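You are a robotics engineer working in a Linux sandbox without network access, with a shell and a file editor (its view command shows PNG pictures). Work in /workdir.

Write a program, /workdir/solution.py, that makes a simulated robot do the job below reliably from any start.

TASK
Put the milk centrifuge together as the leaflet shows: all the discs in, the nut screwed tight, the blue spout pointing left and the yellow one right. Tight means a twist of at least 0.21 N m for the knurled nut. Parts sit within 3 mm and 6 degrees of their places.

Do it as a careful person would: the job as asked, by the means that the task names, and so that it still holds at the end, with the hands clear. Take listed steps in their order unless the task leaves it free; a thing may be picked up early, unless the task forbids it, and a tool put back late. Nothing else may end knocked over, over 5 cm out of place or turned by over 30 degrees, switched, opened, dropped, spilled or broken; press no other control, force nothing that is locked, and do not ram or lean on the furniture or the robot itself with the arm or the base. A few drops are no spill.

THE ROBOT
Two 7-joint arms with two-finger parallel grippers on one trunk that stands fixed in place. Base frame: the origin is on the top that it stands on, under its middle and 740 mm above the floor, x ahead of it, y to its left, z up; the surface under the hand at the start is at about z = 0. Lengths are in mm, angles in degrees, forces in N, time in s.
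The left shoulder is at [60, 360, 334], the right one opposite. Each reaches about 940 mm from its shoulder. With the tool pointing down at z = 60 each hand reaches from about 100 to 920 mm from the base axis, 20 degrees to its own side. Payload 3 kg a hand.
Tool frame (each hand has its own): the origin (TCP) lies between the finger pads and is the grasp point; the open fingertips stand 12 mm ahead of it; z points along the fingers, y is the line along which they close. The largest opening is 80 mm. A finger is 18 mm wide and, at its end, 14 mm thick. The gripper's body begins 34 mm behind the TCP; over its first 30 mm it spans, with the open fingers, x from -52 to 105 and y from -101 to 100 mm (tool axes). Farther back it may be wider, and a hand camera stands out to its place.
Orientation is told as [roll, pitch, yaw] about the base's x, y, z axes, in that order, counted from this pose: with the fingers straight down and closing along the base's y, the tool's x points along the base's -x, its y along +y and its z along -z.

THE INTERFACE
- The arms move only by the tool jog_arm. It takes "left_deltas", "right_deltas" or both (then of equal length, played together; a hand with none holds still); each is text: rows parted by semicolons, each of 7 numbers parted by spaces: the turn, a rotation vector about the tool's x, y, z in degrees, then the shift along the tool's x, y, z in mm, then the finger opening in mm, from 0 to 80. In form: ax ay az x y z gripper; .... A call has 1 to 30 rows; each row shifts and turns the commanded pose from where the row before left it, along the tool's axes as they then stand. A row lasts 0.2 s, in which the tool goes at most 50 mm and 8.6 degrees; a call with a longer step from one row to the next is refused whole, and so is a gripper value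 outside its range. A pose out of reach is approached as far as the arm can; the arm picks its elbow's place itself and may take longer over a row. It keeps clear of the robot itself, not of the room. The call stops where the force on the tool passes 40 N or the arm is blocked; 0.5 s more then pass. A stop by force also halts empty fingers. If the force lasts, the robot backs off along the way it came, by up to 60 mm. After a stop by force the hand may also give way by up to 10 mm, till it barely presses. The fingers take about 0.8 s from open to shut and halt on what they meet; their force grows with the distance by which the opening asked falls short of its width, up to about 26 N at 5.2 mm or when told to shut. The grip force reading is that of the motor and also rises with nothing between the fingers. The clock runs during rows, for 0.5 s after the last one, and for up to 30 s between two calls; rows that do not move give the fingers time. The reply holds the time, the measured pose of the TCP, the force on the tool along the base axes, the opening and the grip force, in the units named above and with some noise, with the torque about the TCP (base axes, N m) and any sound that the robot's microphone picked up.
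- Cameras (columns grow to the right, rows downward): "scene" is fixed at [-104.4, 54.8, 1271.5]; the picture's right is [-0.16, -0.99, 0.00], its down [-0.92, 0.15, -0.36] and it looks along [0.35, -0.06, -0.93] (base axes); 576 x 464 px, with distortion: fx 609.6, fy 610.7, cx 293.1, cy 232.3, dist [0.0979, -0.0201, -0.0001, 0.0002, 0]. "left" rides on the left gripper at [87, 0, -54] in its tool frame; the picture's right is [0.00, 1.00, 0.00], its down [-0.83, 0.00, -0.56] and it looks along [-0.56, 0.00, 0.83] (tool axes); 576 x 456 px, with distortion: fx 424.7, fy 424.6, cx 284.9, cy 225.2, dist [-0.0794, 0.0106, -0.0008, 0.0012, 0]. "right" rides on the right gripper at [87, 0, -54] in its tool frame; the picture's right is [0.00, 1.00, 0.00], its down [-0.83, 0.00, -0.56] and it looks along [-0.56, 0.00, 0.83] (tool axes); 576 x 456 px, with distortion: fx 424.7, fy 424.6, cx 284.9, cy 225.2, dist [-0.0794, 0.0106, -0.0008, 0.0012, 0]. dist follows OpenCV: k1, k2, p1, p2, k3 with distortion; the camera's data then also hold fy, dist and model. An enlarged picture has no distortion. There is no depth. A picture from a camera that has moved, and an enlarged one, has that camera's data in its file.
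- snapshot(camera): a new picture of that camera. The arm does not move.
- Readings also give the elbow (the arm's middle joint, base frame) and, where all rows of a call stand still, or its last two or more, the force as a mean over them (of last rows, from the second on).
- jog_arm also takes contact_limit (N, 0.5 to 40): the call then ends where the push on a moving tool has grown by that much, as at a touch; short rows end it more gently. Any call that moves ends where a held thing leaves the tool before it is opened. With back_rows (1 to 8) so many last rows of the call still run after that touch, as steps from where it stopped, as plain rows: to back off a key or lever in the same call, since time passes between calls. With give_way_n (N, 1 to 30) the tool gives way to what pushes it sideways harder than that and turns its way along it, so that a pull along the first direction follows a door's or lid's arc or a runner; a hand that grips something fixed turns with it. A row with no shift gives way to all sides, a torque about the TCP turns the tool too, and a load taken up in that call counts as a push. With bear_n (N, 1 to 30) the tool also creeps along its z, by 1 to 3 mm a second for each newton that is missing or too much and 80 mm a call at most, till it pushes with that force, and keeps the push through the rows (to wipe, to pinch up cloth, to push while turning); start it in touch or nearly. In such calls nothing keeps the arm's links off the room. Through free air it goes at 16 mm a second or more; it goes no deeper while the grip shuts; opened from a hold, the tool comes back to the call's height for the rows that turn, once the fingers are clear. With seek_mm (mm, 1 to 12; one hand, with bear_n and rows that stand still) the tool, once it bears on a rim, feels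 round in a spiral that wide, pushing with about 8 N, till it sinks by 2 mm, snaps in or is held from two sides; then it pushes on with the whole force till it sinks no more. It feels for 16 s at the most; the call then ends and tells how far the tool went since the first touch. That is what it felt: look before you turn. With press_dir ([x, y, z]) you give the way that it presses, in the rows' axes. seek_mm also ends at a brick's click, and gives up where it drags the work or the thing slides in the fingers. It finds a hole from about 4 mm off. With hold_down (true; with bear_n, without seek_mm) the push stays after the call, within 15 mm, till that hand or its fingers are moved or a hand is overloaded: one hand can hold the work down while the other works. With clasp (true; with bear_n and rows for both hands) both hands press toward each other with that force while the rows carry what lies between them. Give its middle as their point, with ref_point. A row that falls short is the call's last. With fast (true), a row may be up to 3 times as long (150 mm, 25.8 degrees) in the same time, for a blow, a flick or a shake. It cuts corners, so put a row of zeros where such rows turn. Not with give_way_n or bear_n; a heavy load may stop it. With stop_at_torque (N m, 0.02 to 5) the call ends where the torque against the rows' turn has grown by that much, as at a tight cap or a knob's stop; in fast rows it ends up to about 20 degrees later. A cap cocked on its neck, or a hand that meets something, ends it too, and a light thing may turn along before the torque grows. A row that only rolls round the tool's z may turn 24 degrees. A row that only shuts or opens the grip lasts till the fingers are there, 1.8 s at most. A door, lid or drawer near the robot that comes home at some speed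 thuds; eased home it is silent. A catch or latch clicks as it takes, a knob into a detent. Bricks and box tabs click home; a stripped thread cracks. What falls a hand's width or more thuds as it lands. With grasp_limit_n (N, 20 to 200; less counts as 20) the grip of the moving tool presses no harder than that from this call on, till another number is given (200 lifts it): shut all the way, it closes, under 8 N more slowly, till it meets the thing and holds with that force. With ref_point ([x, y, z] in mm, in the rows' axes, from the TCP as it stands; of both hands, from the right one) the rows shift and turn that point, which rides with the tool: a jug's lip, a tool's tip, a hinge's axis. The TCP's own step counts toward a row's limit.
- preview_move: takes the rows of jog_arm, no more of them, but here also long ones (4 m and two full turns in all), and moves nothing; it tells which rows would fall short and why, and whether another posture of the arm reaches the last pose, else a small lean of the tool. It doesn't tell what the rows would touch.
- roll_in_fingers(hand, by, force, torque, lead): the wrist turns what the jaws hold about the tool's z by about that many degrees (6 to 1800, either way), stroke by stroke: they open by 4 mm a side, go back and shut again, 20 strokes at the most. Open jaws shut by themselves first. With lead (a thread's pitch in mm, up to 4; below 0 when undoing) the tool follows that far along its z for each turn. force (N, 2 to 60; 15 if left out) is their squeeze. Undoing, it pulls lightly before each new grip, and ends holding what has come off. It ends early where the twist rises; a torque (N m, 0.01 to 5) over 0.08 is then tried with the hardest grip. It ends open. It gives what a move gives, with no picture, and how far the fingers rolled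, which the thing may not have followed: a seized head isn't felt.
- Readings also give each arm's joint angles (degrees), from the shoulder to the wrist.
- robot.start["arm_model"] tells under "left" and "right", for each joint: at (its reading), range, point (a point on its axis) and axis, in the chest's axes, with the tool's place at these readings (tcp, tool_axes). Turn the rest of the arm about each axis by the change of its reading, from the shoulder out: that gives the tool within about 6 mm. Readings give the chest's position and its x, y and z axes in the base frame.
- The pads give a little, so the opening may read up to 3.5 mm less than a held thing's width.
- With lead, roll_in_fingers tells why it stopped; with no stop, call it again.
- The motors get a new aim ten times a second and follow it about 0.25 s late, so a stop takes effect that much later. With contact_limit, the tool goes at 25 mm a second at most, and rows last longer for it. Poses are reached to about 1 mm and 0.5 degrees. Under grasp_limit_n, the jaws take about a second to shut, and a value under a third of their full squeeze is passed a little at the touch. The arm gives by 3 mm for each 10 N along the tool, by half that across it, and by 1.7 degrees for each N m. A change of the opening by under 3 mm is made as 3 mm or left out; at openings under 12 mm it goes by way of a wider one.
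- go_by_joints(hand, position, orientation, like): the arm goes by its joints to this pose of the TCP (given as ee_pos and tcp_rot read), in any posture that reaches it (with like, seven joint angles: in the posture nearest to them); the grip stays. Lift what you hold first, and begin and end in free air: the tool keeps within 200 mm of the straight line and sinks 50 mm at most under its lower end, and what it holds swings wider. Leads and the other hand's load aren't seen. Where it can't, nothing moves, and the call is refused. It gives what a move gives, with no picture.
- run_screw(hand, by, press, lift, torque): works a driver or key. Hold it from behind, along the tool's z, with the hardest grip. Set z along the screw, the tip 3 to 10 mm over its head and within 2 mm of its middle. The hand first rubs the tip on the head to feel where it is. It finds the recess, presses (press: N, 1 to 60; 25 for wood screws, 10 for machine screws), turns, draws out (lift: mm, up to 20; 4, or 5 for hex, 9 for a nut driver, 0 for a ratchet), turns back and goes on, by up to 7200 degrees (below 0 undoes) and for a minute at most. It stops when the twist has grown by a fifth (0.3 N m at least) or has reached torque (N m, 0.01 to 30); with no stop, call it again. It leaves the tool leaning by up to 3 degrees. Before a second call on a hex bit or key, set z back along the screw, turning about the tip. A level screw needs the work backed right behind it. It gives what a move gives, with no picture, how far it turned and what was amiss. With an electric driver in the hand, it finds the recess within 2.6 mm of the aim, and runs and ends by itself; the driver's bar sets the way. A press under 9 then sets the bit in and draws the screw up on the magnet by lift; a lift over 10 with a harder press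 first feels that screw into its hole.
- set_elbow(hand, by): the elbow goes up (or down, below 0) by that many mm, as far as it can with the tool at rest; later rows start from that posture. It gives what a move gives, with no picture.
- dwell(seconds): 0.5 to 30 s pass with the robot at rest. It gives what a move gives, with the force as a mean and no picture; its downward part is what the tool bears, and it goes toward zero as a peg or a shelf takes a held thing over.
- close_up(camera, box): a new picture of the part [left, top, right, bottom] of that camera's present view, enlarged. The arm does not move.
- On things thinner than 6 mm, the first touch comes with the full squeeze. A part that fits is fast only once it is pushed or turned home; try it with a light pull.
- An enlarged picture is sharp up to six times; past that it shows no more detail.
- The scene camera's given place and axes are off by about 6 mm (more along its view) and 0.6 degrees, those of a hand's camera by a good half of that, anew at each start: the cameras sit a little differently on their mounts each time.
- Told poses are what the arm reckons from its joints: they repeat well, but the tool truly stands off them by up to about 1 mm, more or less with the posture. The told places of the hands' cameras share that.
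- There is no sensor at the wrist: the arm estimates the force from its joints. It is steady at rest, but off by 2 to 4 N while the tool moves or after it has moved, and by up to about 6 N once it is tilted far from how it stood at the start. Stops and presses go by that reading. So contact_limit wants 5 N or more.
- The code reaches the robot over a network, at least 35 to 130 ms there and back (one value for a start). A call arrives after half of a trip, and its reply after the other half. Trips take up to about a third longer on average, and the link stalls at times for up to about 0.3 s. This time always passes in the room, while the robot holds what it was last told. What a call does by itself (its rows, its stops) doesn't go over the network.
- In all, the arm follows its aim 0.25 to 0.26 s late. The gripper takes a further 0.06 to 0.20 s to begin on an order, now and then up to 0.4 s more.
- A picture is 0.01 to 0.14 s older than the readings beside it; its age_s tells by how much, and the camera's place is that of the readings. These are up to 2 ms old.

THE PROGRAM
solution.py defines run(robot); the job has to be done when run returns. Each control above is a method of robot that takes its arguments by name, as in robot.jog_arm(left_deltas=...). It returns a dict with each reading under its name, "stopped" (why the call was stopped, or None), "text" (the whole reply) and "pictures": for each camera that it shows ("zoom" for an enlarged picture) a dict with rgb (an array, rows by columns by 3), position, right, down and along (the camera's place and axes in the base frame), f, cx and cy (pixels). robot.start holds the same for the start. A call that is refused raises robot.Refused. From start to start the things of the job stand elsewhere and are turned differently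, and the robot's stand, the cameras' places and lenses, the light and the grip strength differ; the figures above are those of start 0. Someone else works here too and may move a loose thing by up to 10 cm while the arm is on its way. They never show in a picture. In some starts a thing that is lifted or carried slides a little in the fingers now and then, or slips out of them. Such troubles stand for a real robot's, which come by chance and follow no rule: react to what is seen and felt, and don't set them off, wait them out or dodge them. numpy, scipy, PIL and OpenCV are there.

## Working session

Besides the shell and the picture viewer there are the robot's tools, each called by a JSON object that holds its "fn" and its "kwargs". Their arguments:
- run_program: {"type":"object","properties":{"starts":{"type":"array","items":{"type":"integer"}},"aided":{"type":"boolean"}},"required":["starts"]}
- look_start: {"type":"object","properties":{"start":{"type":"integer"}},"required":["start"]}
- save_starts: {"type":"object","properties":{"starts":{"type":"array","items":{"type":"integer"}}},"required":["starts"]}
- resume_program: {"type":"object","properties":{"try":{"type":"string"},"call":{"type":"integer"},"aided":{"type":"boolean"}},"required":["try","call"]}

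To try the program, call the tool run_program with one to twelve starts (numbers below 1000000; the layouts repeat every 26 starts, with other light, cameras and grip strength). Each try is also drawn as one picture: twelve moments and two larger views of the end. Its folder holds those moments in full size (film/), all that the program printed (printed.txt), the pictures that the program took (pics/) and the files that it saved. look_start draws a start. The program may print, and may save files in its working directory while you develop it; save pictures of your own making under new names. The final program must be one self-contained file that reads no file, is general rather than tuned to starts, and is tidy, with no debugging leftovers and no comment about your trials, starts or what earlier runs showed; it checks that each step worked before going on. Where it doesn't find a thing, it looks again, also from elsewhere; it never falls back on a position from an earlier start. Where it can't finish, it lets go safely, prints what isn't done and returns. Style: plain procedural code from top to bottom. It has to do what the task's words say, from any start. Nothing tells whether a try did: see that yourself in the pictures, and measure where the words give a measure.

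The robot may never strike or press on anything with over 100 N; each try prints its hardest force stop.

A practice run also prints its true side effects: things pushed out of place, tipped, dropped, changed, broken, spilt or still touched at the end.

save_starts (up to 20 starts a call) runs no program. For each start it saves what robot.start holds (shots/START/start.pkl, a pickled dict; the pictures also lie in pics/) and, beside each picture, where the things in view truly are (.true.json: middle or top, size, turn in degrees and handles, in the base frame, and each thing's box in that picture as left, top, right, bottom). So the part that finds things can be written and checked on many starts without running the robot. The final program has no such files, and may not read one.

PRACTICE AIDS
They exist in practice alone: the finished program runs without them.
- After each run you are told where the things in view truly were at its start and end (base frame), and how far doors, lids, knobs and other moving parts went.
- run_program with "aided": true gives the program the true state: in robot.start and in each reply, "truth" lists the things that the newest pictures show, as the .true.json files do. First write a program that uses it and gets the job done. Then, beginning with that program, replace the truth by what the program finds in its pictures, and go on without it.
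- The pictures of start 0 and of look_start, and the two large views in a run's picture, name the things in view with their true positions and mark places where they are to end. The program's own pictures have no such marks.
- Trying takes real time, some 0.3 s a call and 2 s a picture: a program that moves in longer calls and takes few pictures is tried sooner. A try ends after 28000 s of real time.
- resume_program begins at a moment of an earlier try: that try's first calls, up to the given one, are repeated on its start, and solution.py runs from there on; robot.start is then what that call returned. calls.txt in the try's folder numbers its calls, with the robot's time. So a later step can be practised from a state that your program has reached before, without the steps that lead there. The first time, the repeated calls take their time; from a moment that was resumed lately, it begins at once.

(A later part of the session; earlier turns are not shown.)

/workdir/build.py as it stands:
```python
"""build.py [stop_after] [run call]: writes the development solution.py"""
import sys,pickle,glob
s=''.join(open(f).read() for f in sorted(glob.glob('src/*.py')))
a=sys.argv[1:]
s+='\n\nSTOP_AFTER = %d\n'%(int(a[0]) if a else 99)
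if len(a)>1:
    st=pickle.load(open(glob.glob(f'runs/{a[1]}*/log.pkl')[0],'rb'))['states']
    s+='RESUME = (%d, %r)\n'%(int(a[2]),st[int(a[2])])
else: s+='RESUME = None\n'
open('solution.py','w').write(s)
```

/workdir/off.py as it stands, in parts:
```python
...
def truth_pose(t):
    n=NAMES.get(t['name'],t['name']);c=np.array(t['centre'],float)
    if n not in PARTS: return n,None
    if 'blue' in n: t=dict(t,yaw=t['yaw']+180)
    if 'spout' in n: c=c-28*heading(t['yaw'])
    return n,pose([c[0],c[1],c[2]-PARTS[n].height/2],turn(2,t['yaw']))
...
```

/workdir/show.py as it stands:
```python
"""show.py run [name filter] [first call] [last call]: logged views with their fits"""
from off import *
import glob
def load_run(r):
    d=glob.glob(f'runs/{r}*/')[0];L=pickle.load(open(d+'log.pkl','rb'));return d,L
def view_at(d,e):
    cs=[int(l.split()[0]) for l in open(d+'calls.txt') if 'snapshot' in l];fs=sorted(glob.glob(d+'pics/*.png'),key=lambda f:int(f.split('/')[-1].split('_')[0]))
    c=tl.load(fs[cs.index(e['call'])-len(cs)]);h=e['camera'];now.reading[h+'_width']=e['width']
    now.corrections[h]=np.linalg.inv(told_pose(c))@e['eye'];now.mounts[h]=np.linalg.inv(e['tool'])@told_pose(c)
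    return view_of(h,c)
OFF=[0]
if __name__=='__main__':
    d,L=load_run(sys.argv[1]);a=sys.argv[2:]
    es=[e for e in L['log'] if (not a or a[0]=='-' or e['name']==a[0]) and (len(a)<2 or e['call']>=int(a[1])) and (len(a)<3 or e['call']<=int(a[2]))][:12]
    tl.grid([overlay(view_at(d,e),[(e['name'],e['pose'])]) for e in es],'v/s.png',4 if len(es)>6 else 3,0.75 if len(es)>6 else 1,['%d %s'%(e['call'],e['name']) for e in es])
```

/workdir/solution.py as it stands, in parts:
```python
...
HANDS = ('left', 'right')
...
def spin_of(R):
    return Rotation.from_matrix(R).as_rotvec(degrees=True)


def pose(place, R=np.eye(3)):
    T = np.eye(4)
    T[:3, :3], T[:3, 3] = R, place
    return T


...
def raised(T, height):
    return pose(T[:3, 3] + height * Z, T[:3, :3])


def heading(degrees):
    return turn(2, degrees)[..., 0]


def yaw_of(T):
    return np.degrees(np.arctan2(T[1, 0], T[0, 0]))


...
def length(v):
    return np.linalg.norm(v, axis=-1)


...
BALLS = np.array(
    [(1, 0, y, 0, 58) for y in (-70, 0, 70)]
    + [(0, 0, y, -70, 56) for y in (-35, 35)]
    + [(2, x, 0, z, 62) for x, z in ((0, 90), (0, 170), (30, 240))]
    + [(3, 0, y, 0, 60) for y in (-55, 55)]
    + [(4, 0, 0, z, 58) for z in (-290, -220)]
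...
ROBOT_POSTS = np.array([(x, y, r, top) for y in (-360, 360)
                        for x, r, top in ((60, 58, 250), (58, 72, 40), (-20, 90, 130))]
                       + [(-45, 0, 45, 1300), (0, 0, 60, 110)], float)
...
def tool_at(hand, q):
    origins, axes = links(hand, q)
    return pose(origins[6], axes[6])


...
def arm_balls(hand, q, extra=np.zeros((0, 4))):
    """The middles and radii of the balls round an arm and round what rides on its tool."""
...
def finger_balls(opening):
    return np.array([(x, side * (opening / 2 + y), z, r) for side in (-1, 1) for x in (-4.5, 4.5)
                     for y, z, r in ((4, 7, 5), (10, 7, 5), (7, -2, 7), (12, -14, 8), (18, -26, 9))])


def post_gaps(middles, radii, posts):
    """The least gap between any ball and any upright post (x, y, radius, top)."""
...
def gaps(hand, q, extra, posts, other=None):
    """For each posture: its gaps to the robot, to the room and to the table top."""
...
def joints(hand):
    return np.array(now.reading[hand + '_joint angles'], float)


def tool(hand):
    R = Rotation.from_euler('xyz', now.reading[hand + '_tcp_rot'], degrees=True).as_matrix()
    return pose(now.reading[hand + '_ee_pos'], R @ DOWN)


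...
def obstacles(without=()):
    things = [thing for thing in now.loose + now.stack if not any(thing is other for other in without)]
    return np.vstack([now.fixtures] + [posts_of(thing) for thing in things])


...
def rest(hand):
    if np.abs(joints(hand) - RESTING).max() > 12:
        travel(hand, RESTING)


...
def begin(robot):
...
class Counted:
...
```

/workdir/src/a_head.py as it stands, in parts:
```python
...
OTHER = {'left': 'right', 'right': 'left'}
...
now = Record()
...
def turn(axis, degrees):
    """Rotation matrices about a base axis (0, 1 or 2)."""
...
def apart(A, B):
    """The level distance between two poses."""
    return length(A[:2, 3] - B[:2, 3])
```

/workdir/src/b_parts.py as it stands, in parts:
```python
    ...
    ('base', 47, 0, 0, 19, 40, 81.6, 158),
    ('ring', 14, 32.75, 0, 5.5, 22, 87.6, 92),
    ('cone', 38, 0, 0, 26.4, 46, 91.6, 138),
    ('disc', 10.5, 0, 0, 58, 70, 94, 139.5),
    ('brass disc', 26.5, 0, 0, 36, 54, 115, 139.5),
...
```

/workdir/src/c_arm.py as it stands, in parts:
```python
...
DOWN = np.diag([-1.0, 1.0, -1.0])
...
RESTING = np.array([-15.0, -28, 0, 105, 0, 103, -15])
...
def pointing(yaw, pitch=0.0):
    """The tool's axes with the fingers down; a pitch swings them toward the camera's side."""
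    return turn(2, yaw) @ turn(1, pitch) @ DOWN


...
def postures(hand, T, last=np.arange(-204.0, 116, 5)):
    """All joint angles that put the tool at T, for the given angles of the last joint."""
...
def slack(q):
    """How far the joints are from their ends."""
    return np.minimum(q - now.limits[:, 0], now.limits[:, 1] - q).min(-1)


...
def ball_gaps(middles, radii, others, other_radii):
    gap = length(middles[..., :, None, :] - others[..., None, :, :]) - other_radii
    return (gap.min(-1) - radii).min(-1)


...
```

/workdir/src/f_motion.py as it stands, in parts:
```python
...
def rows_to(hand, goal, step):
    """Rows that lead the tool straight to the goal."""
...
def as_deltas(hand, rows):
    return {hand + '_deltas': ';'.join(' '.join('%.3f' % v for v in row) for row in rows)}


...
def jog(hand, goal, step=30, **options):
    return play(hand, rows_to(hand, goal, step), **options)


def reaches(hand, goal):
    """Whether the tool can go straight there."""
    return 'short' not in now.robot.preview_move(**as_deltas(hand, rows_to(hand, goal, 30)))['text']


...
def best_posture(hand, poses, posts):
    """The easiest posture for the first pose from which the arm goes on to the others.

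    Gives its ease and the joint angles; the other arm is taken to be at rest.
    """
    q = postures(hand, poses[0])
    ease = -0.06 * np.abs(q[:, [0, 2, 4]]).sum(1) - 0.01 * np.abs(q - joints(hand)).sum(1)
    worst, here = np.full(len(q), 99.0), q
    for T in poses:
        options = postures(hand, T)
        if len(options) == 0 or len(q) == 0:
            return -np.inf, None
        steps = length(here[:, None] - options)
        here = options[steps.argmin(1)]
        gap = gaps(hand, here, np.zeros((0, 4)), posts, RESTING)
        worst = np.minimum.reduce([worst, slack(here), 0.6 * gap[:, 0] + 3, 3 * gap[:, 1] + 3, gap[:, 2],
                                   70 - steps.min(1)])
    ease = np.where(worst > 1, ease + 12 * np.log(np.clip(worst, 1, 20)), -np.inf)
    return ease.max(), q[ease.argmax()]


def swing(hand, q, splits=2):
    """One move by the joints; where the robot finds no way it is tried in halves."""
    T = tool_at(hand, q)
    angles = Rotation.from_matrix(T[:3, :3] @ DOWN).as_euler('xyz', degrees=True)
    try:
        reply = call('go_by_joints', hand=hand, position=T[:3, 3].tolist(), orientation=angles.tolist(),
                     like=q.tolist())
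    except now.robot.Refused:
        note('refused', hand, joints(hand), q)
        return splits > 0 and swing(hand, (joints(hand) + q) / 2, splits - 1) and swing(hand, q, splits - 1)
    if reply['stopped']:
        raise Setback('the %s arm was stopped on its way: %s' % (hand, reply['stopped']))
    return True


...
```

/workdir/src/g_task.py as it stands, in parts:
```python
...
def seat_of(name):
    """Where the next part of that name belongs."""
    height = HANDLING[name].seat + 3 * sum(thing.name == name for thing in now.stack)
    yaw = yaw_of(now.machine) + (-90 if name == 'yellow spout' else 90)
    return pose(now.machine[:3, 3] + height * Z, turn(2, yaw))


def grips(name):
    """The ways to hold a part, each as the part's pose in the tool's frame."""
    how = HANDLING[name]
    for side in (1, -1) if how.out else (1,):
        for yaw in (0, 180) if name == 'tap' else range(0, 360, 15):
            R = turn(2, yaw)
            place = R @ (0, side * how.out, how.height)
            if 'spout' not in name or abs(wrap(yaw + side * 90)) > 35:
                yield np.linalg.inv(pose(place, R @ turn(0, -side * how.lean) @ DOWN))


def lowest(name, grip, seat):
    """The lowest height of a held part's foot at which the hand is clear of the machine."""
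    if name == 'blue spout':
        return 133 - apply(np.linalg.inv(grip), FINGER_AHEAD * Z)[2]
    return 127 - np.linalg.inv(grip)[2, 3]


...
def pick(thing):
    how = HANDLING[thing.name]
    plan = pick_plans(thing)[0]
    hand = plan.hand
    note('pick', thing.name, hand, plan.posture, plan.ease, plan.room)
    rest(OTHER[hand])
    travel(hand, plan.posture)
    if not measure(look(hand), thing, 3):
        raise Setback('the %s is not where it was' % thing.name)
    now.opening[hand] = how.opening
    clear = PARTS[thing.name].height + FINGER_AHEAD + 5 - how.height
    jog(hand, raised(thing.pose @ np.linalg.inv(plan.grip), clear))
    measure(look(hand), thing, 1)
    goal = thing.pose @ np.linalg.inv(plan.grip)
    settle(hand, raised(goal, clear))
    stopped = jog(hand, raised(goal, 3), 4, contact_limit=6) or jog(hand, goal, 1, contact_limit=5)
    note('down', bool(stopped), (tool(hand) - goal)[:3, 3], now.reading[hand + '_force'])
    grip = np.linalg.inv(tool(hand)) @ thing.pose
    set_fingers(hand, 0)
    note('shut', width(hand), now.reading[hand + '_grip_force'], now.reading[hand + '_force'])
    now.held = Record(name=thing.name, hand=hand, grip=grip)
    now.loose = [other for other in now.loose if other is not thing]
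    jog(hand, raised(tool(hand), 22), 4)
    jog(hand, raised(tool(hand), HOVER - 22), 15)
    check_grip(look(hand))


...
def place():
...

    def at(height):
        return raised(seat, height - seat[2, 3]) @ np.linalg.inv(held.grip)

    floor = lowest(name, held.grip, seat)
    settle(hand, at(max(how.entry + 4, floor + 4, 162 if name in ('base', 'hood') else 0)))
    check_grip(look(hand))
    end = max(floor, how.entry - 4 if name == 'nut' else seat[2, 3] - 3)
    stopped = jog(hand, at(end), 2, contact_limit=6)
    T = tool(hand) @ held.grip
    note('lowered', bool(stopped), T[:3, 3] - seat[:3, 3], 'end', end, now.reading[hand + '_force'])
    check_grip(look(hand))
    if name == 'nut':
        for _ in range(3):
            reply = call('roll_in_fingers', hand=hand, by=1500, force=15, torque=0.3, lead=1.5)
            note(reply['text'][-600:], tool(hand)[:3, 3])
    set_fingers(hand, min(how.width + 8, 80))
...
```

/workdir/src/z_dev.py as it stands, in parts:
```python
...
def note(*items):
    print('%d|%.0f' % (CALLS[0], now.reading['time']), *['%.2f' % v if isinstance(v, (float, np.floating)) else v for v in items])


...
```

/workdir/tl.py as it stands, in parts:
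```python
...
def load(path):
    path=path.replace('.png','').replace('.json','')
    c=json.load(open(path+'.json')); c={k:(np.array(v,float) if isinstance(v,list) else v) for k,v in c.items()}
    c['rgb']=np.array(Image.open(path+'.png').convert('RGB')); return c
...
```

```bash
cd /workdir; rm -f v/s.png; sed -n '/== ring/,$p' runs/010_start0/printed.txt | grep -v "in hand" | head -44 | cut -c1-200; python3 show.py 010 - 65 150
```

```text
66|104 ===== ring
66|104 pick ring left [ -1.9  24.2  -4.2 128.4   3.7  27.5 -24. ] 65.85 60.08
70|110 measured ring [609.2 451.6  -1.3] [ 1.4 -0.4 -1.3] tilt 0.00 0.59
72|110 measured ring [609.1 451.4  -1.2] [-0.  -0.2  0.1] tilt 0.00 0.51
78|116 down False [-0.5  0.6 -0.2] [-0.7, 1.7, 1.6]
79|118 shut 5.50 26.10 [-0.7, 1.7, 1.6]
82|120 place ring [ 45.1   5.5  19.7 133.   -1.7  41.6  -9. ] 30.68
92|131 lowered True [-0.4 -0.8 28.5] end 112.41 [-4.9, -1.0, -1.0]
97|136 seated ring [-0.4  0.1 82. ] 0.64 -60.00 0.25
97|136 ===== cone
97|136 pick cone left [ -1.8  12.9   5.4 142.4  -2.8  24.9  -9. ] 65.93 41.31
101|141 measured cone [534.1 326.9  -0.7] [ 0.7 -0.3 -0.7] tilt 0.00 0.48
103|142 measured cone [533.9 327.   -0.8] [-0.1  0.1 -0.2] tilt 0.00 0.48
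107|147 down False [-0.  -0.3  0.1] [-1.3, 0.3, 0.9]
108|148 shut 25.40 25.80 [-1.2, 0.3, 1.0]
111|151 place cone [ 11.2   5.8  50.4 131.   -6.2  44.8  -9. ] 30.87
118|164 lowered True [ 1.  -0.2  7.8] end 88.70 [-0.9, 0.9, 1.5]
123|168 seated cone [ 1.2 -1.1 98.4] 2.13 -60.01 0.46
123|168 ===== disc
123|168 pick disc right [ 63.   34.1   5.2 107.5  -4.7  38.6  11. ] 54.50 6.80
128|178 measured disc [298.3 230.4  17.5] [-0.3  0.3 -0.8] tilt 0.00 0.51
130|180 measured disc [298.3 230.3  17.2] [ 0.1 -0.1 -0.3] tilt 0.00 0.54
133|184 down False [ 0.1  0.1 -0.3] [0.5, -1.3, 1.0]
134|185 shut 56.90 26.10 [0.5, -1.3, 1.1]
137|188 place disc [ 46.  -19.4   0.3 161.9   0.3  37.6  16. ] 24.02
143|196 lowered False [-0.  -0.5 22.7] end 116.91 [-0.5, -0.3, -0.3]
148|200 seated disc [  0.1  -0.3 101.7] 1.61 -30.01 0.56
148|200 ===== disc
148|200 pick disc right [ 62.7  24.4   2.1 124.7  -1.7  30.9  21. ] 57.14 6.80
151|204 measured disc [297.9 148.6  17.6] [-0.7  0.4 -0.7] tilt 0.00 0.49
153|205 measured disc [298.4 148.4  17.2] [ 0.5 -0.2 -0.4] tilt 0.00 0.57
156|209 down False [-0.2 -0.1 -0.3] [0.9, -0.2, 2.0]
157|210 shut 55.40 26.00 [0.9, -0.2, 2.0]
160|213 place disc [ 46.  -19.3   0.2 161.8   0.3  37.6  31. ] 24.33
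168|221 lowered True [ 0.2 -0.3 37. ] end 116.86 [-1.1, -1.6, 0.6]
173|226 seated disc [  0.8  -0.9 105.5] 1.97 -30.02 0.45
173|226 ===== disc
173|226 pick disc right [62.3 51.9  3.1 74.8 -3.  53.4 36. ] 56.02 6.80
175|230 measured disc [379.9 312.8  17.5] [-0.5  0.4 -0.8] tilt 0.00 0.50
177|231 measured disc [380.  312.3  17.5] [ 0.1 -0.5 -0. ] tilt 0.00 0.53
183|237 down False [ 0.2 -0.4  0. ] [0.6, -1.3, 0.1]
184|239 shut 56.90 25.80 [0.7, -1.3, 0.0]
187|242 place disc [ 46.1 -19.4   0.2 161.8   0.3  37.6  46. ] 23.43
192|248 lowered True [ 0.1  0.3 34.5] end 116.28 [1.5, -1.1, 3.4]
```

View /workdir/v/s.png

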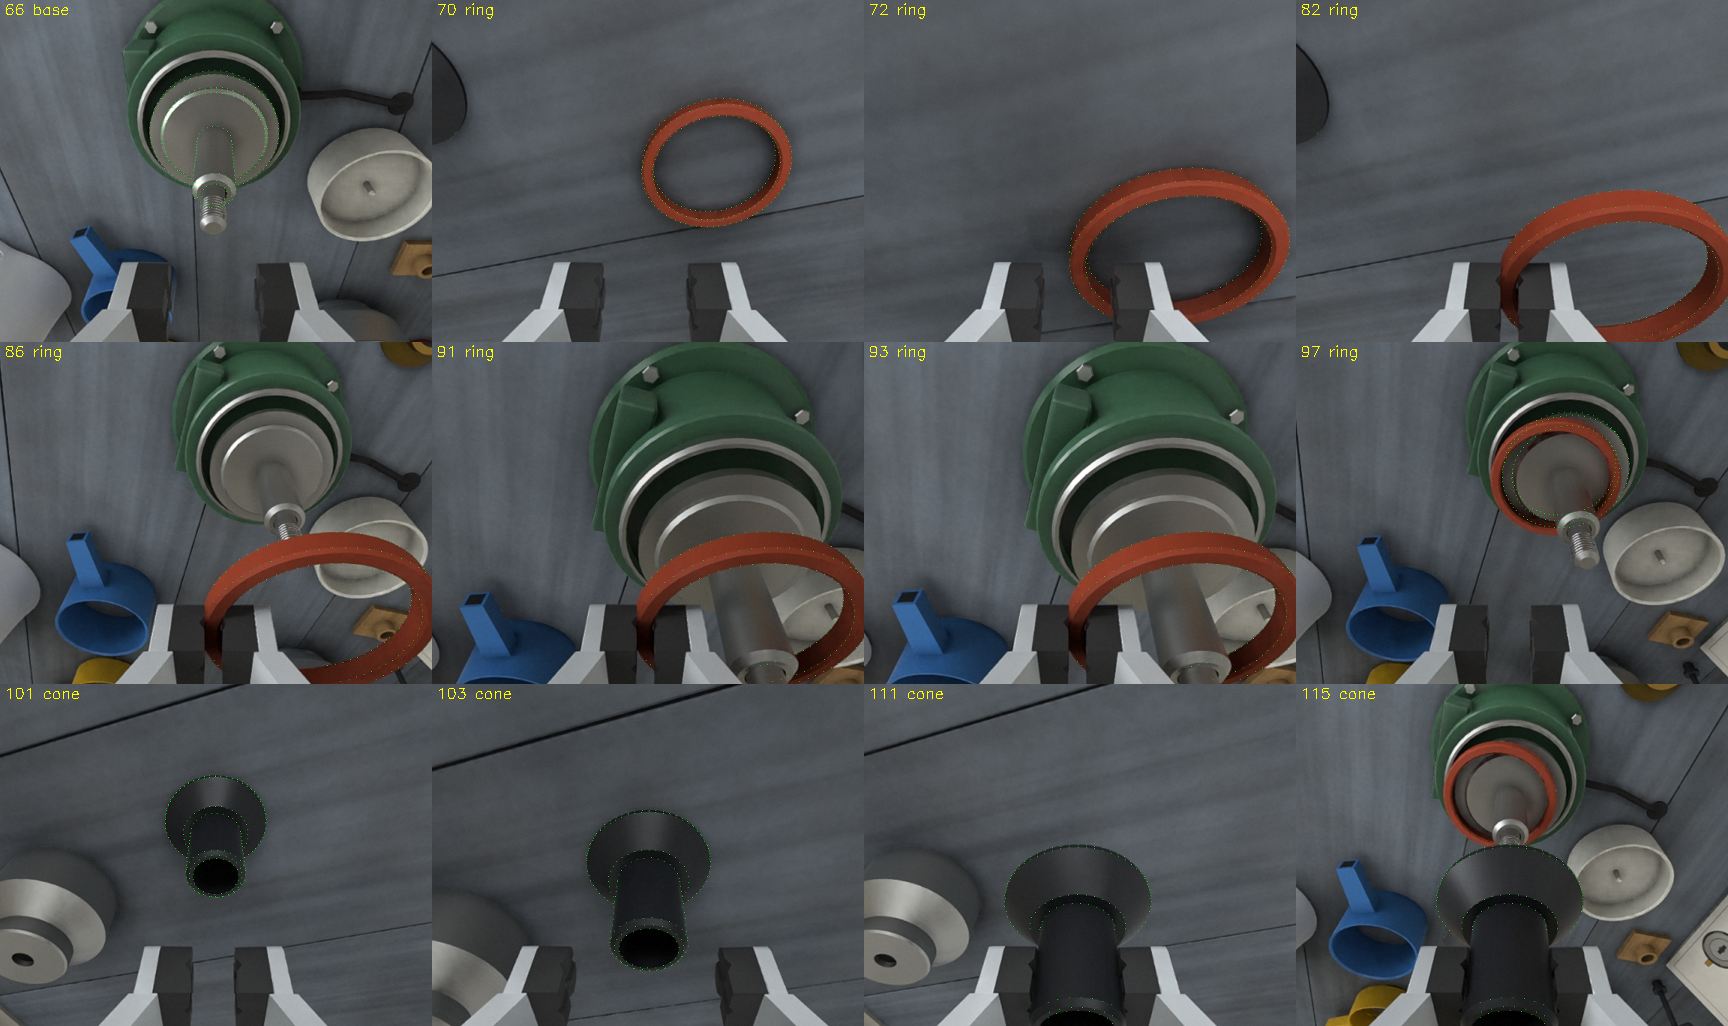

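```bash
cd /workdir && cat > t9.py <<'E'
exec(open('/workdir/solution.py').read())
L=pickle.load(open('runs/010_start0/log.pkl','rb'));vars(now).update(pickle.loads(L['states'][244]))
print(joints('left'))
for q in ([45.8,30,26.5,113.3,-24.8,45.3,53.4],[47.1,38.3,29.3,105.3,-28.4,46,51.6],[47,40.5,30.5,103.3,-29.7,46.2,51.5],[46.6,47.2,34,97.4,-33.5,46.9,51]):
    q=np.array(q);T=tool_at('right',q);m,r=arm_balls('right',q,finger_balls(66));o,orr=arm_balls('left',joints('left'))
    G=length(m[:,None]-o)-r[:,None]-orr;i,j=np.unravel_index(G.argmin(),G.shape)
    P=[(round(float(post_gaps(m[6:],r[6:],p[None]))),int(np.argmin([post_gaps(m[k:k+1],r[k:k+1],p[None]) for k in range(6,len(m))]))+6) for p in ROBOT_POSTS]
    print(T[:3,3],yaw_of(T),gaps('right',q,finger_balls(66),obstacles()),G.min(),i,j,m[i],P)
print(list(enumerate(BALLS.tolist())))
E
python3 t9.py
```

```text
[-14.8 -28.1  -0.1 105.1   0.  102.9 -14.7]
[261.2 203.2 119.7] -145.41450698100837 [ 74.3  76.1 103.7] 74.2995158215549 18 0 [171.9 133.9 328.1] [(171, 6), (379, 6), (295, 6), (91, 36), (141, 35), (139, 35), (122, 14), (174, 38)]
[237.5 247.7  97.4] -139.45494836242054 [42.6 54.  83.1] 42.598178107798304 18 0 [160.2 166.8 306.5] [(161, 6), (367, 6), (285, 6), (50, 36), (101, 35), (97, 35), (128, 14), (181, 38)]
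[231.2 258.4  92. ] -138.21564591752056 [36.3 49.4 78.2] 36.28411865214244 18 0 [157.5 174.1 301. ] [(158, 6), (363, 6), (282, 6), (41, 36), (92, 56), (88, 35), (131, 14), (183, 38)]
[214.8 286.9  74.5] -135.0604375427407 [18.3 47.9 62.4] 23.050191521994662 18 0 [151.9 194.  283.4] [(148, 6), (351, 6), (272, 6), (18, 35), (61, 56), (66, 35), (137, 9), (193, 38)]
[(0, [1.0, 0.0, -70.0, 0.0, 58.0]), (1, [1.0, 0.0, 0.0, 0.0, 58.0]), (2, [1.0, 0.0, 70.0, 0.0, 58.0]), (3, [0.0, 0.0, -35.0, -70.0, 56.0]), (4, [0.0, 0.0, 35.0, -70.0, 56.0]), (5, [2.0, 0.0, 0.0, 90.0, 62.0]), (6, [2.0, 0.0, 0.0, 170.0, 62.0]), (7, [2.0, 30.0, 0.0, 240.0, 62.0]), (8, [3.0, 0.0, -55.0, 0.0, 60.0]), (9, [3.0, 0.0, 55.0, 0.0, 60.0]), (10, [4.0, 0.0, 0.0, -290.0, 58.0]), (11, [4.0, 0.0, 0.0, -220.0, 58.0]), (12, [4.0, 0.0, -80.0, -140.0, 40.0]), (13, [4.0, 0.0, -80.0, -70.0, 40.0]), (14, [4.0, 0.0, 80.0, -140.0, 40.0]), (15, [4.0, 0.0, 80.0, -70.0, 40.0]), (16, [4.0, 0.0, -75.0, 0.0, 52.0]), (17, [4.0, 0.0, 0.0, 0.0, 52.0]), (18, [4.0, 0.0, 75.0, 0.0, 52.0]), (19, [6.0, 0.0, 0.0, -245.0, 47.0]), (20, [6.0, 0.0, 0.0, -200.0, 47.0]), (21, [6.0, 0.0, 0.0, -160.0, 47.0]), (22, [6.0, 0.0, 0.0, -125.0, 47.0]), (23, [6.0, 0.0, -72.0, -120.0, 26.0]), (24, [6.0, 0.0, 72.0, -120.0, 26.0]), (25, [6.0, 0.0, -80.0, -55.0, 24.0]), (26, [6.0, 0.0, -80.0, -85.0, 24.0]), (27, [6.0, 0.0, -48.0, -55.0, 24.0]), (28, [6.0, 0.0, -48.0, -85.0, 24.0]), (29, [6.0, 0.0, -16.0, -55.0, 24.0]), (30, [6.0, 0.0, -16.0, -85.0, 24.0]), (31, [6.0, 0.0, 16.0, -55.0, 24.0]), (32, [6.0, 0.0, 16.0, -85.0, 24.0]), (33, [6.0, 0.0, 48.0, -55.0, 24.0]), (34, [6.0, 0.0, 48.0, -85.0, 24.0]), (35, [6.0, 0.0, 80.0, -55.0, 24.0]), (36, [6.0, 0.0, 80.0, -85.0, 24.0]), (37, [6.0, -38.0, 0.0, -66.0, 25.0]), (38, [6.0, 88.0, 0.0, -56.0, 21.0]), (39,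 [6.0, 52.0, 0.0, -78.0, 14.0])]
```

View /workdir/runs/010_start0/film.png

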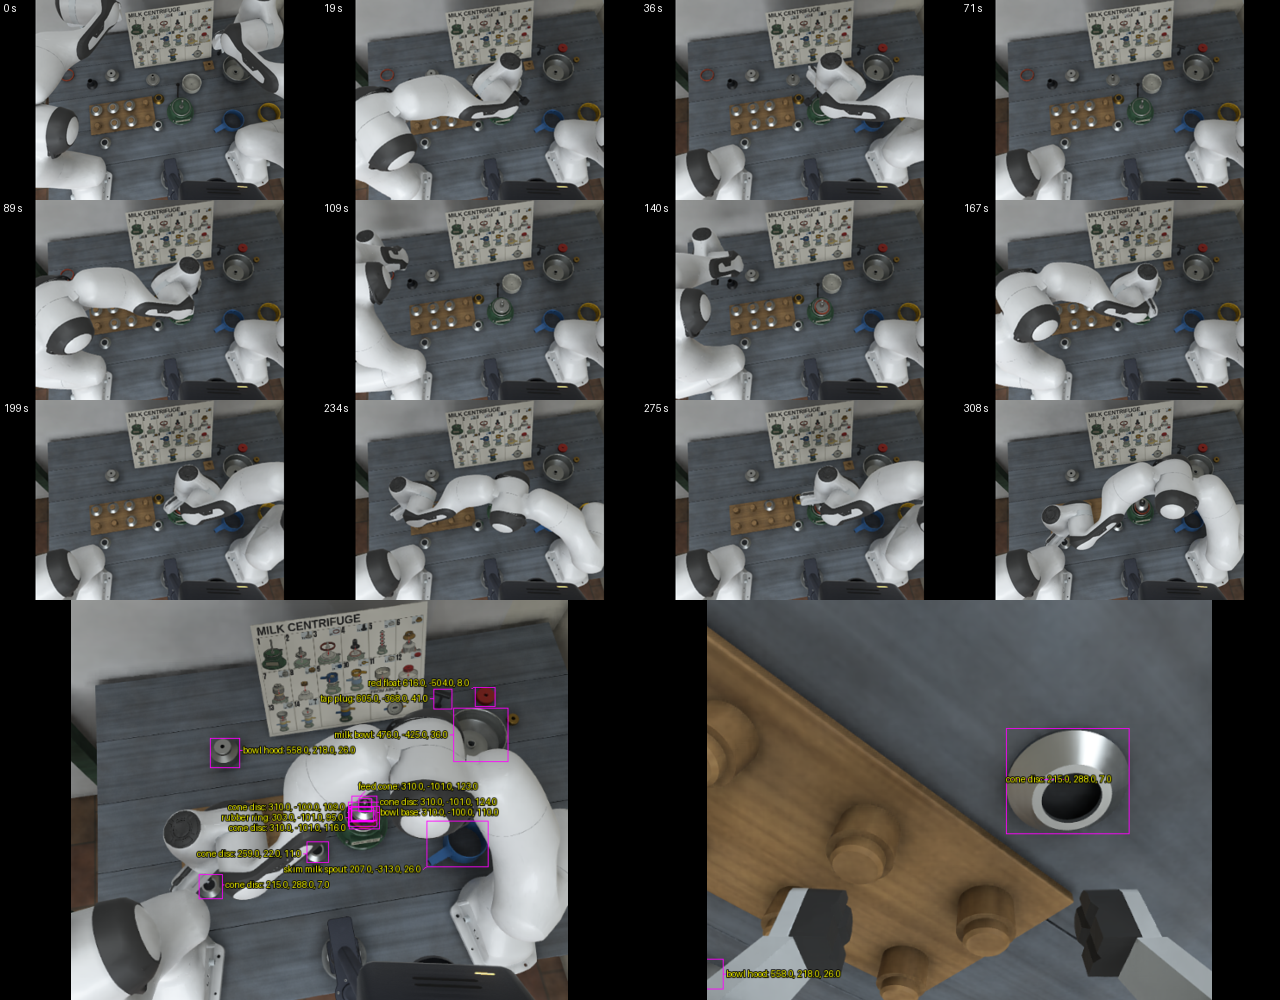

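```bash
cd /workdir && python3 - <<'E'
s=open('src/b_parts.py').read()
s=s.replace("('ring', 14, 32.75,","('ring', 16.5, 32.75,").replace("('disc', 10.5, 0, 0, 58, 70, 94,","('disc', 10.5, 0, 0, 58, 70, 95,")
open('src/b_parts.py','w').write(s)
s=open('src/g_task.py').read()
s=s.replace("R @ turn(0, -side * how.lean) @ DOWN))","R @ turn(0, -side * how.lean) @ pointing(0, 42 * (name == 'ring'))))")
s=s.replace("    if name == 'blue spout':\n        return 133","    if name == 'ring':\n        return seat[2, 3] + 1.5\n    if name == 'blue spout':\n        return 133")
s=s.replace("stopped = jog(hand, at(end), 2, contact_limit=6)","stopped = jog(hand, at(end), 2, contact_limit=9)")
s=s.replace("4, contact_limit=6) or jog(hand, goal, 1, contact_limit=5)","4, contact_limit=9) or jog(hand, goal, 1, contact_limit=6)")
s=s.replace("HANDLING[name].seat + 3 * sum","HANDLING[name].seat + 3.3 * sum")
open('src/g_task.py','w').write(s)
s=open('src/f_motion.py').read()
s=s.replace("0.6 * gap[:, 0] + 3, 3 * gap[:, 1] + 3, gap[:, 2],","0.4 * gap[:, 0], 3 * gap[:, 1] + 3, 3 * gap[:, 2],")
s=s.replace("ease + 12 * np.log(","ease + 20 * np.log(")
s=s.replace("""        return splits > 0 and swing(hand, (joints(hand) + q) / 2, splits - 1) and swing(hand, q, splits - 1)""",
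"""        if splits == 0:
            note(now.robot.preview_move(**as_deltas(hand, rows_to(hand, T, 30)))['text'])
            return np.abs(joints(hand) - q).max() < 25 and reaches(hand, T) and not jog(hand, T, 20)
        return swing(hand, (joints(hand) + q) / 2, splits - 1) and swing(hand, q, splits - 1)""")
open('src/f_motion.py','w').write(s)
E
python3 build.py 99 010 66
```

```text
(no output)
```

{"fn": "resume_program", "kwargs": {"try": "010_start0", "call": 66}}

```text
start 0: the program ran to its end; ended at 333 s after 201 calls; force stops 0; side effects: none; picture: runs/011_start0/film.png
truly, at the start (base frame, mm): bowl base middle [509.0, 10.0, 28.0], turned 114.0 degrees; rubber ring middle [609.0, 452.0, 4.0], turned 42.0 degrees; feed cone middle [534.0, 328.0, 24.0], turned -1.0 degrees; cone disc middle [215.0, 288.0, 7.0], turned 165.0 degrees; cone disc middle [299.0, 231.0, 25.0], turned -90.0 degrees; cone disc middle [299.0, 149.0, 25.0], turned -90.0 degrees; cone disc middle [259.0, 22.0, 11.0], turned 141.0 degrees; cone disc middle [381.0, 313.0, 25.0], turned -90.0 degrees; cone disc middle [381.0, 231.0, 25.0], turned -90.0 degrees; cone disc middle [381.0, 149.0, 25.0], turned -90.0 degrees; brass top disc middle [397.0, -3.0, 11.0], turned -42.0 degrees; bowl hood middle [558.0, 218.0, 26.0], turned -132.0 degrees; skim milk spout middle [207.0, -313.0, 26.0], turned -69.0 degrees; cream spout middle [205.0, -540.0, 19.0], turned -143.0 degrees; float chamber middle [445.0, -184.0, 21.0], turned -143.0 degrees; red float middle [616.0, -504.0, 8.0], turned 138.0 degrees
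truly, at the end (base frame, mm): bowl base middle [310.0, -100.0, 110.0], turned 90.0 degrees; rubber ring middle [310.0, -100.0, 92.0], turned -2.0 degrees; feed cone middle [310.0, -100.0, 116.0], turned -60.0 degrees; cone disc middle [215.0, 288.0, 7.0], turned 165.0 degrees; cone disc middle [310.0, -99.0, 102.0], turned -151.0 degrees; cone disc middle [310.0, -100.0, 106.0], turned -150.0 degrees; cone disc middle [259.0, 22.0, 11.0], turned 141.0 degrees; cone disc middle [310.0, -101.0, 109.0], turned -151.0 degrees; cone disc middle [310.0, -100.0, 113.0], turned -157.0 degrees; cone disc middle [310.0, -101.0, 116.0], turned -120.0 degrees; brass top disc middle [397.0, -3.0, 11.0], turned -42.0 degrees; bowl hood middle [558.0, 218.0, 26.0], turned -132.0 degrees; skim milk spout middle [207.0, -313.0, 26.0], turned -69.0 degrees; cream spout middle [205.0, -540.0, 19.0], turned -143.0 degrees; float chamber middle [445.0, -184.0, 21.0], turned -143.0 degrees; red float middle [616.0, -504.0, 8.0], turned 138.0 degrees
7 108.8] 0.21 -30.00 0.58
244|318 ===== disc
244|318 pick disc right [ 46.6  47.2  34.   97.4 -33.5  46.9  51. ] 59.86 6.00
248|325 refused right [ 12.4   9.9  20.7 101.1 -17.3  75.1  18.2] [ 46.6  47.2  34.   97.4 -33.5  46.9  51. ]
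250|327 refused right [ 29.5  28.2  27.3  99.4 -25.2  60.9  34.6] [ 46.6  47.2  34.   97.4 -33.5  46.9  51. ]
252|329 refused right [ 39.6  37.2  28.9  98.3 -28.1  53.8  42. ] [ 46.6  47.2  34.   97.4 -33.5  46.9  51. ]
253|329 right hand would fall short: row 5, 6 (row 5: the arm would meet the robot's body; short by 3.0 mm and 0.0 degrees; no clear posture reaches the last pose from here; it does with the tool turned by [0.0, 30.0, 0.0] degrees about the base axes)
255|329 refused right [ 39.6  37.2  28.9  98.3 -28.1  53.8  42. ] [ 46.6  47.2  34.   97.4 -33.5  46.9  51. ]
257|330 refused right [ 44.6  41.5  29.6  98.  -29.   49.8  45.3] [ 46.6  47.2  34.   97.4 -33.5  46.9  51. ]
259|331 refused right [ 47.   43.6  30.   97.9 -29.2  47.9  46.8] [ 46.6  47.2  34.   97.4 -33.5  46.9  51. ]
260|331 right hand would fall short: row 1, 2 (row 1: the arm would meet the robot's body; short by 9.0 mm and 0.0 degrees; no clear posture reaches the last pose from here; it does with the tool turned by [0.0, 30.0, 0.0] degrees about the base axes)
262|331 refused right [ 47.   43.6  30.   97.9 -29.2  47.9  46.8] [ 46.6  47.2  34.   97.4 -33.5  46.9  51. ]
263|331 refused right [ 47.   43.6  30.   97.9 -29.2  47.9  46.8] [ 46.8  45.4  32.   97.6 -31.4  47.4  48.9]
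265|333 refused right [ 47.7  44.1  30.   97.8 -29.3  47.5  47.2] [ 46.8  45.4  32.   97.6 -31.4  47.4  48.9]
266|333 right hand would fall short: row 1 (row 1: the arm would meet the robot's body; short by 11.0 mm and 1.0 degrees; no clear posture reaches the last pose from here; it does with the tool turned by [0.0, 15.0, 0.0] degrees about the base axes)
Traceback (most recent call last):
  File "solution.py", line 1281, in run
    assemble(name)
    ~~~~~~~~^^^^^^
  File "solution.py", line 1271, in assemble
    plain_assemble(name)
    ~~~~~~~~~~~~~~^^^^^^
  File "solution.py", line 1205, in assemble
    pick(next(thing for thing in now.loose if thing.name == name))
    ~~~~^^^^^^^^^^^^^^^^^^^^^^^^^^^^^^^^^^^^^^^^^^^^^^^^^^^^^^^^^^
  File "solution.py", line 1134, in pick
    travel(hand, plan.posture)
    ~~~~~~^^^^^^^^^^^^^^^^^^^^
  File "solution.py", line 892, in travel
    raise Setback('the %s arm finds no way' % hand)
<run_path>.Setback: the right arm finds no way
```

```bash
cd /workdir && cat > t10.py <<'E'
from off import *
import glob
H=[]
for s in range(20):
    seen=[]
    for f in glob.glob(f'shots/{s}/pics/*.true.json'):
        for t in json.load(open(f))['things']:
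            n,T=truth_pose(t)
            if T is None or any(apart(T,U)<5 for U in seen): continue
            seen.append(T)
            d=min(np.hypot(T[0,3]-60,T[1,3]-y) for y in (360,-360))
            if d<250: H.append((round(d),s,n,*T[:3,3].round().tolist(),round(t['yaw'])))
H.sort()
for h in H: print(h,end=' ')
pickle.dump(H,open('hard.pkl','wb'))
E
python3 t10.py
```

```text
(141, 10, 'yellow spout', 101.0, -495.0, 0.0, -84) (152, 14, 'yellow spout', 211.0, -342.0, 0.0, -76) (155, 8, 'disc', 194.0, 282.0, 0.0, 43) (158, 0, 'blue spout', 217.0, -339.0, 0.0, -69) (159, 17, 'yellow spout', 206.0, -297.0, 0.0, -103) (160, 9, 'disc', 220.0, 369.0, 0.0, 121) (162, 8, 'disc', 219.0, 391.0, 0.0, 29) (163, 8, 'blue spout', 177.0, -245.0, 0.0, -169) (167, 2, 'blue spout', 133.0, -210.0, 0.0, -129) (168, 18, 'disc', 144.0, 215.0, 0.0, -105) (169, 1, 'yellow spout', 157.0, -498.0, 0.0, 179) (171, 0, 'disc', 215.0, 288.0, 0.0, 165) (171, 15, 'disc', 229.0, 335.0, 0.0, -146) (173, 16, 'disc', 232.0, 381.0, 18.0, -88) (178, 17, 'cone', 236.0, 336.0, 0.0, 93) (182, 19, 'disc', 219.0, 272.0, 0.0, -18) (185, 16, 'disc', 235.0, 299.0, 18.0, -88) (185, 17, 'disc', 194.0, 488.0, 0.0, 180) (187, 19, 'blue spout', 149.0, -196.0, 0.0, -11) (188, 13, 'disc', 248.0, 363.0, 18.0, -82) (189, 5, 'disc', 248.0, 381.0, 18.0, -86) (192, 12, 'blue spout', 252.0, -357.0, 0.0, 128) (193, 2, 'disc', 249.0, 401.0, 5.0, 0) (193, 10, 'ring', 253.0, 348.0, 0.0, -62) (193, 13, 'disc', 202.0, 490.0, 4.0, -40) (195, 2, 'yellow spout', 254.0, -372.0, 0.0, 7) (197, 3, 'disc', 248.0, 302.0, 4.0, 147) (198, 4, 'blue spout', 148.0, -182.0, 0.0, -71) (204, 15, 'blue spout', 218.0, -232.0, 0.0, 26) (208, 4, 'disc', 263.0, 406.0, 18.0, -85) (208, 5, 'yellow spout', 257.0, -292.0, 0.0, -73) (209, 5, 'disc', 242.0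, 463.0, 18.0, -86) (209, 11, 'yellow spout', 224.0, -231.0, 0.0, -76) (209, 18, 'blue spout', 269.0, -378.0, 0.0, -10) (211, 7, 'blue spout', 271.0, -359.0, 0.0, 79) (212, 10, 'blue spout', 272.0, -361.0, 0.0, 114) (212, 11, 'disc', 268.0, 399.0, 18.0, -87) (213, 4, 'disc', 270.0, 324.0, 18.0, -85) (213, 13, 'disc', 258.0, 282.0, 18.0, -82) (214, 6, 'yellow spout', 258.0, -279.0, 0.0, -171) (216, 6, 'disc', 276.0, 360.0, 0.0, 59) (216, 11, 'disc', 272.0, 317.0, 18.0, -87) (216, 19, 'yellow spout', 264.0, -430.0, 0.0, 175) (217, 3, 'disc', 275.0, 387.0, 4.0, -179) (220, 12, 'yellow spout', 176.0, -547.0, 0.0, 177) (220, 14, 'disc', 277.0, 324.0, 18.0, -92) (225, 9, 'yellow spout', 253.0, -476.0, 0.0, 32) (226, 3, 'blue spout', 203.0, -186.0, 0.0, 179) (226, 12, 'disc', 232.0, 214.0, 0.0, -92) (228, 15, 'disc', 211.0, 189.0, 0.0, 56) (228, 16, 'disc', 238.0, 217.0, 18.0, -88) (232, 7, 'disc', 287.0, 312.0, 0.0, -165) (233, 3, 'float', 159.0, -571.0, 0.0, 121) (234, 0, 'yellow spout', 227.0, -523.0, 0.0, -143) (234, 3, 'yellow spout', 293.0, -338.0, 0.0, -160) (236, 1, 'float', 295.0, -380.0, 0.0, -88) (236, 8, 'yellow spout', 278.0, -452.0, 0.0, 83) (237, 1, 'disc', 290.0, 416.0, 0.0, 139) (237, 11, 'disc', 264.0, 481.0, 18.0, -87) (238, 2, 'disc', 290.0, 298.0, 18.0, -95) (238, 15, 'yellow spout', 165.0, -573.0, 0.0, 56) (245, 14, 'disc', 275.0, 242.0, 18.0, -92) (247, 4, 'disc', 278.0, 243.0, 18.0, -85) (247, 9, 'blue spout', 296.0, -287.0, 0.0, 2) (248, 13, 'blue spout', 225.0, -174.0, 0.0, 42) 
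```

```bash
cd /workdir && cat > x_oracle.py <<'E'


def run(robot):
    import time
    robot = Counted(robot)
    begin(robot)
    now.solids = [np.array([[-1.0, 0, 0, -860]])]
    now.fixtures = np.array([(310, -100, 90, 170.)])
    for hand in HANDS:
        jog(hand, raised(tool(hand), 100))
        rest(hand)
    out = []
    def ask(hand, T):
        s = tool(hand)
        row = [*spin_of(s[:3, :3].T @ T[:3, :3]), *((T[:3, 3] - s[:3, 3]) @ s[:3, :3]), 66]
        t = robot.preview_move(**as_deltas(hand, [row]))['text']
        ok = 'fall short' not in t or 'another posture of the arm reaches' in t
        out.append((hand, T, ok, t))
        return ok
    t0 = time.time()
    for z in (11, 60):
        for a in (-30, 5, -60, 45):
            for hand in HANDS:
                res = []
                for yaw in range(0, 360, 30):
                    at = lambda r: pose(np.array([60, 360, z]) + r * heading(a), pointing(yaw + a))
                    lo, hi = 130, 258
                    if not ask(hand, at(hi)):
                        res.append('-'); continue
                    for _ in range(5):
                        m = (lo + hi) / 2
                        if ask(hand, at(m)): hi = m
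                        else: lo = m
                    res.append(int(hi))
                print(z, a, hand, *res)
                pickle.dump(out, open('oracle.pkl', 'wb'))
    print(out[0][3], joints('left'), joints('right'))
E
python3 build.py; cat x_oracle.py >> solution.py
```

```text
(no output)
```

{"fn": "run_program", "kwargs": {"starts": [0]}}

```text
start 0: the program ran to its end; ended at 75 s after 1036 calls; force stops 0; side effects: none; picture: runs/012_start0/film.png
truly, at the start (base frame, mm): bowl base middle [509.0, 10.0, 28.0], turned 114.0 degrees; rubber ring middle [609.0, 452.0, 4.0], turned 42.0 degrees; feed cone middle [534.0, 328.0, 24.0], turned -1.0 degrees; cone disc middle [215.0, 288.0, 7.0], turned 165.0 degrees; cone disc middle [299.0, 231.0, 25.0], turned -90.0 degrees; cone disc middle [299.0, 149.0, 25.0], turned -90.0 degrees; cone disc middle [259.0, 22.0, 11.0], turned 141.0 degrees; cone disc middle [381.0, 313.0, 25.0], turned -90.0 degrees; cone disc middle [381.0, 231.0, 25.0], turned -90.0 degrees; cone disc middle [381.0, 149.0, 25.0], turned -90.0 degrees; brass top disc middle [397.0, -3.0, 11.0], turned -42.0 degrees; bowl hood middle [558.0, 218.0, 26.0], turned -132.0 degrees; skim milk spout middle [207.0, -313.0, 26.0], turned -69.0 degrees; cream spout middle [205.0, -540.0, 19.0], turned -143.0 degrees; float chamber middle [445.0, -184.0, 21.0], turned -143.0 degrees; red float middle [616.0, -504.0, 8.0], turned 138.0 degrees
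truly, at the end (base frame, mm): bowl base middle [509.0, 10.0, 28.0], turned 114.0 degrees; rubber ring middle [609.0, 452.0, 4.0], turned 42.0 degrees; feed cone middle [534.0, 328.0, 24.0], turned -1.0 degrees; cone disc middle [215.0, 288.0, 7.0], turned 165.0 degrees; cone disc middle [299.0, 231.0, 25.0], turned -90.0 degrees; cone disc middle [299.0, 149.0, 25.0], turned -90.0 degrees; cone disc middle [259.0, 22.0, 11.0], turned 141.0 degrees; cone disc middle [381.0, 313.0, 25.0], turned -90.0 degrees; cone disc middle [381.0, 231.0, 25.0], turned -90.0 degrees; cone disc middle [381.0, 149.0, 25.0], turned -90.0 degrees; brass top disc middle [397.0, -3.0, 11.0], turned -42.0 degrees; bowl hood middle [558.0, 218.0, 26.0], turned -132.0 degrees; skim milk spout middle [207.0, -313.0, 26.0], turned -69.0 degrees; cream spout middle [205.0, -540.0, 19.0], turned -143.0 degrees; float chamber middle [445.0, -184.0, 21.0], turned -143.0 degrees; red float middle [616.0, -504.0, 8.0], turned 138.0 degrees
11 -30 left 214 198 198 206 198 158 158 158 194 210 194 198
11 -30 right 214 194 194 210 194 158 158 158 194 206 198 194
11 5 left 214 198 194 206 198 162 158 158 190 210 194 194
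11 5 right 214 198 190 206 194 154 158 158 190 206 194 190
11 -60 left 214 194 198 206 194 158 158 158 194 210 194 198
11 -60 right 214 194 194 210 190 158 158 158 194 206 194 198
11 45 left 210 194 186 202 190 158 154 154 182 202 190 186
11 45 right - - - - - - - - - - - -
60 -30 left 218 198 194 206 198 158 158 158 194 210 194 198
60 -30 right 214 194 194 210 194 158 158 158 194 206 198 194
60 5 left 214 198 194 206 194 158 158 158 190 210 194 190
60 5 right 214 198 190 206 194 178 170 162 190 206 194 202
60 -60 left 214 194 198 206 194 158 158 158 194 210 194 198
60 -60 right 214 194 194 210 190 178 178 178 194 206 194 198
60 45 left 210 194 186 202 190 150 154 154 182 202 190 186
60 45 right - - - - - - - - - - - -
every row is in reach [-15.3 -28.    0.3 105.2   0.1 102.7 -15.1] [-15.  -28.   -0.1 105.    0.  103.  -15.1]
```

```bash
cd /workdir && cat > t11.py <<'E'
from off import *
now.limits=np.array([[-164,164],[-99,99],[-164,164],[6,174],[-164,164],[-33,179],[-209,119]],float)
O=pickle.load(open('runs/012_start0/oracle.pkl','rb'))
from collections import Counter
import re
print(Counter(re.sub(r'[-\d.,]+','',o[3])[:220] for o in O).most_common(8))
feet=np.array([(60,y,104,140) for y in (-360,360)],float)
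S=[]
for hand,T,ok,t in O:
    q=postures(hand,T,np.arange(-208.,119,3))
    if not len(q): S.append((ok,None,None));continue
    m,r=arm_balls(hand,q,finger_balls(66));o=arm_balls(OTHER[hand],RESTING)
    g=np.stack([post_gaps(m[:,6:],r[6:],feet),ball_gaps(m[:,12:],r[12:],m[:,:8],r[:8]),ball_gaps(m[:,5:],r[5:],*o),post_gaps(m[:,6:],r[6:],ROBOT_POSTS[-2:]),post_gaps(m[:,12:],r[12:],np.array([(60,y,58,250) for y in (-360,360)],float))],1)
    S.append((ok,g,q))
pickle.dump(S,open('v/S.pkl','wb'))
def err(th): 
    e=[(ok,g is not None and (g-th).min(1).max()>0) for ok,g,q in S];return sum(a and not b for a,b in e),sum(b and not a for a,b in e)
for i,rng in enumerate([range(-6,7,2),range(-10,40,5),range(0,50,5),range(0,80,10),range(10,50,5)]):
    print(i,[(v,err(np.array([0,-20,0,0,0.])*(np.arange(5)!=i)+v*(np.arange(5)==i))) for v in rng])
for (hand,T,ok,t),(_,g,q) in zip(O,S):
    r=np.hypot(T[0,3]-60,T[1,3]-360)
    if g is not None and r<175 and ok and hand=='left' and T[2,3]>50 and abs(T[1,3]-372)<10:
        k=(np.minimum(g[:,1],slack(q)*3)).argmax();print(r.round(),round(yaw_of(T)),g[k],q[k].round())
E
python3 t11.py
```

```text
[('every row is in reach', 218), ("left hand would fall short: row  (row : the arm would meet the robot's body; short by  mm and  degrees; another posture of the arm reaches the last pose)", 166), ("right hand would fall short: row  (row : the arm would meet the robot's body; short by  mm and  degrees; no clear posture reaches the last pose from here; it does with the tool turned by [  ] degrees about the base axes)", 154), ("left hand would fall short: row  (row : the arm would meet the robot's body; short by  mm and  degrees; no clear posture reaches the last pose from here; it does with the tool turned by [  ] degrees about the base axes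)", 150), ('left hand would fall short: row  (row : joint   at its end ( is at the shoulder); short by  mm and  degrees; another posture of the arm reaches the last pose)', 100), ('left hand would fall short: row  (row : joint   at its end ( is at the shoulder); short by  mm and  degrees; no clear posture reaches the last pose from here; it does with the tool turned by [  ] degrees about the base a', 75), ("right hand would fall short: row  (row : the arm would meet the robot's body; short by  mm and  degrees; another posture of the arm reaches the last pose)", 62), ('right hand would fall short: row  (row : the arm would meet the other arm; short by  mm and  degrees; no clear posture reaches the last pose from here; it does with the tool turned by [  ] degrees about the base axes)', 34)]
0 [(-6, (26, np.int64(161))), (-4, (42, np.int64(100))), (-2, (73, np.int64(67))), (0, (91, np.int64(32))), (2, (166, np.int64(17))), (4, (219, np.int64(8))), (6, (243, np.int64(7)))]
1 [(-10, (91, np.int64(32))), (-5, (91, np.int64(32))), (0, (91, np.int64(32))), (5, (91, np.int64(32))), (10, (91, np.int64(32))), (15, (91, np.int64(32))), (20, (91, np.int64(32))), (25, (91, np.int64(32))), (30, (91, np.int64(32))), (35, (91, np.int64(32)))]
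2 [(0, (91, np.int64(32))), (5, (93, np.int64(28))), (10, (93, np.int64(23))), (15, (101, np.int64(21))), (20, (105, np.int64(21))), (25, (109, np.int64(21))), (30, (133, np.int64(18))), (35, (138, np.int64(18))), (40, (147, np.int64(18))), (45, (164, np.int64(17)))]
3 [(0, (91, np.int64(32))), (10, (91, np.int64(32))), (20, (91, np.int64(32))), (30, (92, np.int64(32))), (40, (92, np.int64(32))), (50, (92, np.int64(32))), (60, (92, np.int64(32))), (70, (104, np.int64(32)))]
4 [(10, (91, np.int64(32))), (15, (91, np.int64(32))), (20, (91, np.int64(32))), (25, (91, np.int64(32))), (30, (94, np.int64(32))), (35, (95, np.int64(28))), (40, (100, np.int64(27))), (45, (108, np.int64(26)))]
162.0 -25 [  1.48  55.09 521.4  271.23  47.48] [   8.    7.  -24.  168. -157.   -7.  -64.]
158.0 -25 [ -2.47  51.39 521.61 268.84  43.53] [   7.    6.  -24.  168. -157.   -7.  -64.]
162.0 5 [ -5.    55.09 521.4  271.44  41.  ] [   8.    7.  -24.  168. -157.   -7.  -34.]
158.0 5 [ -9.    51.39 521.61 271.32  37.  ] [   7.    6.  -24.  168. -157.   -7.  -34.]
162.0 35 [  1.48  55.09 521.4  271.44  47.48] [   8.    7.  -24.  168. -157.   -7.   -4.]
158.0 35 [ -2.47  51.39 521.61 271.32  43.53] [   7.    6.  -24.  168. -157.   -7.   -4.]
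```

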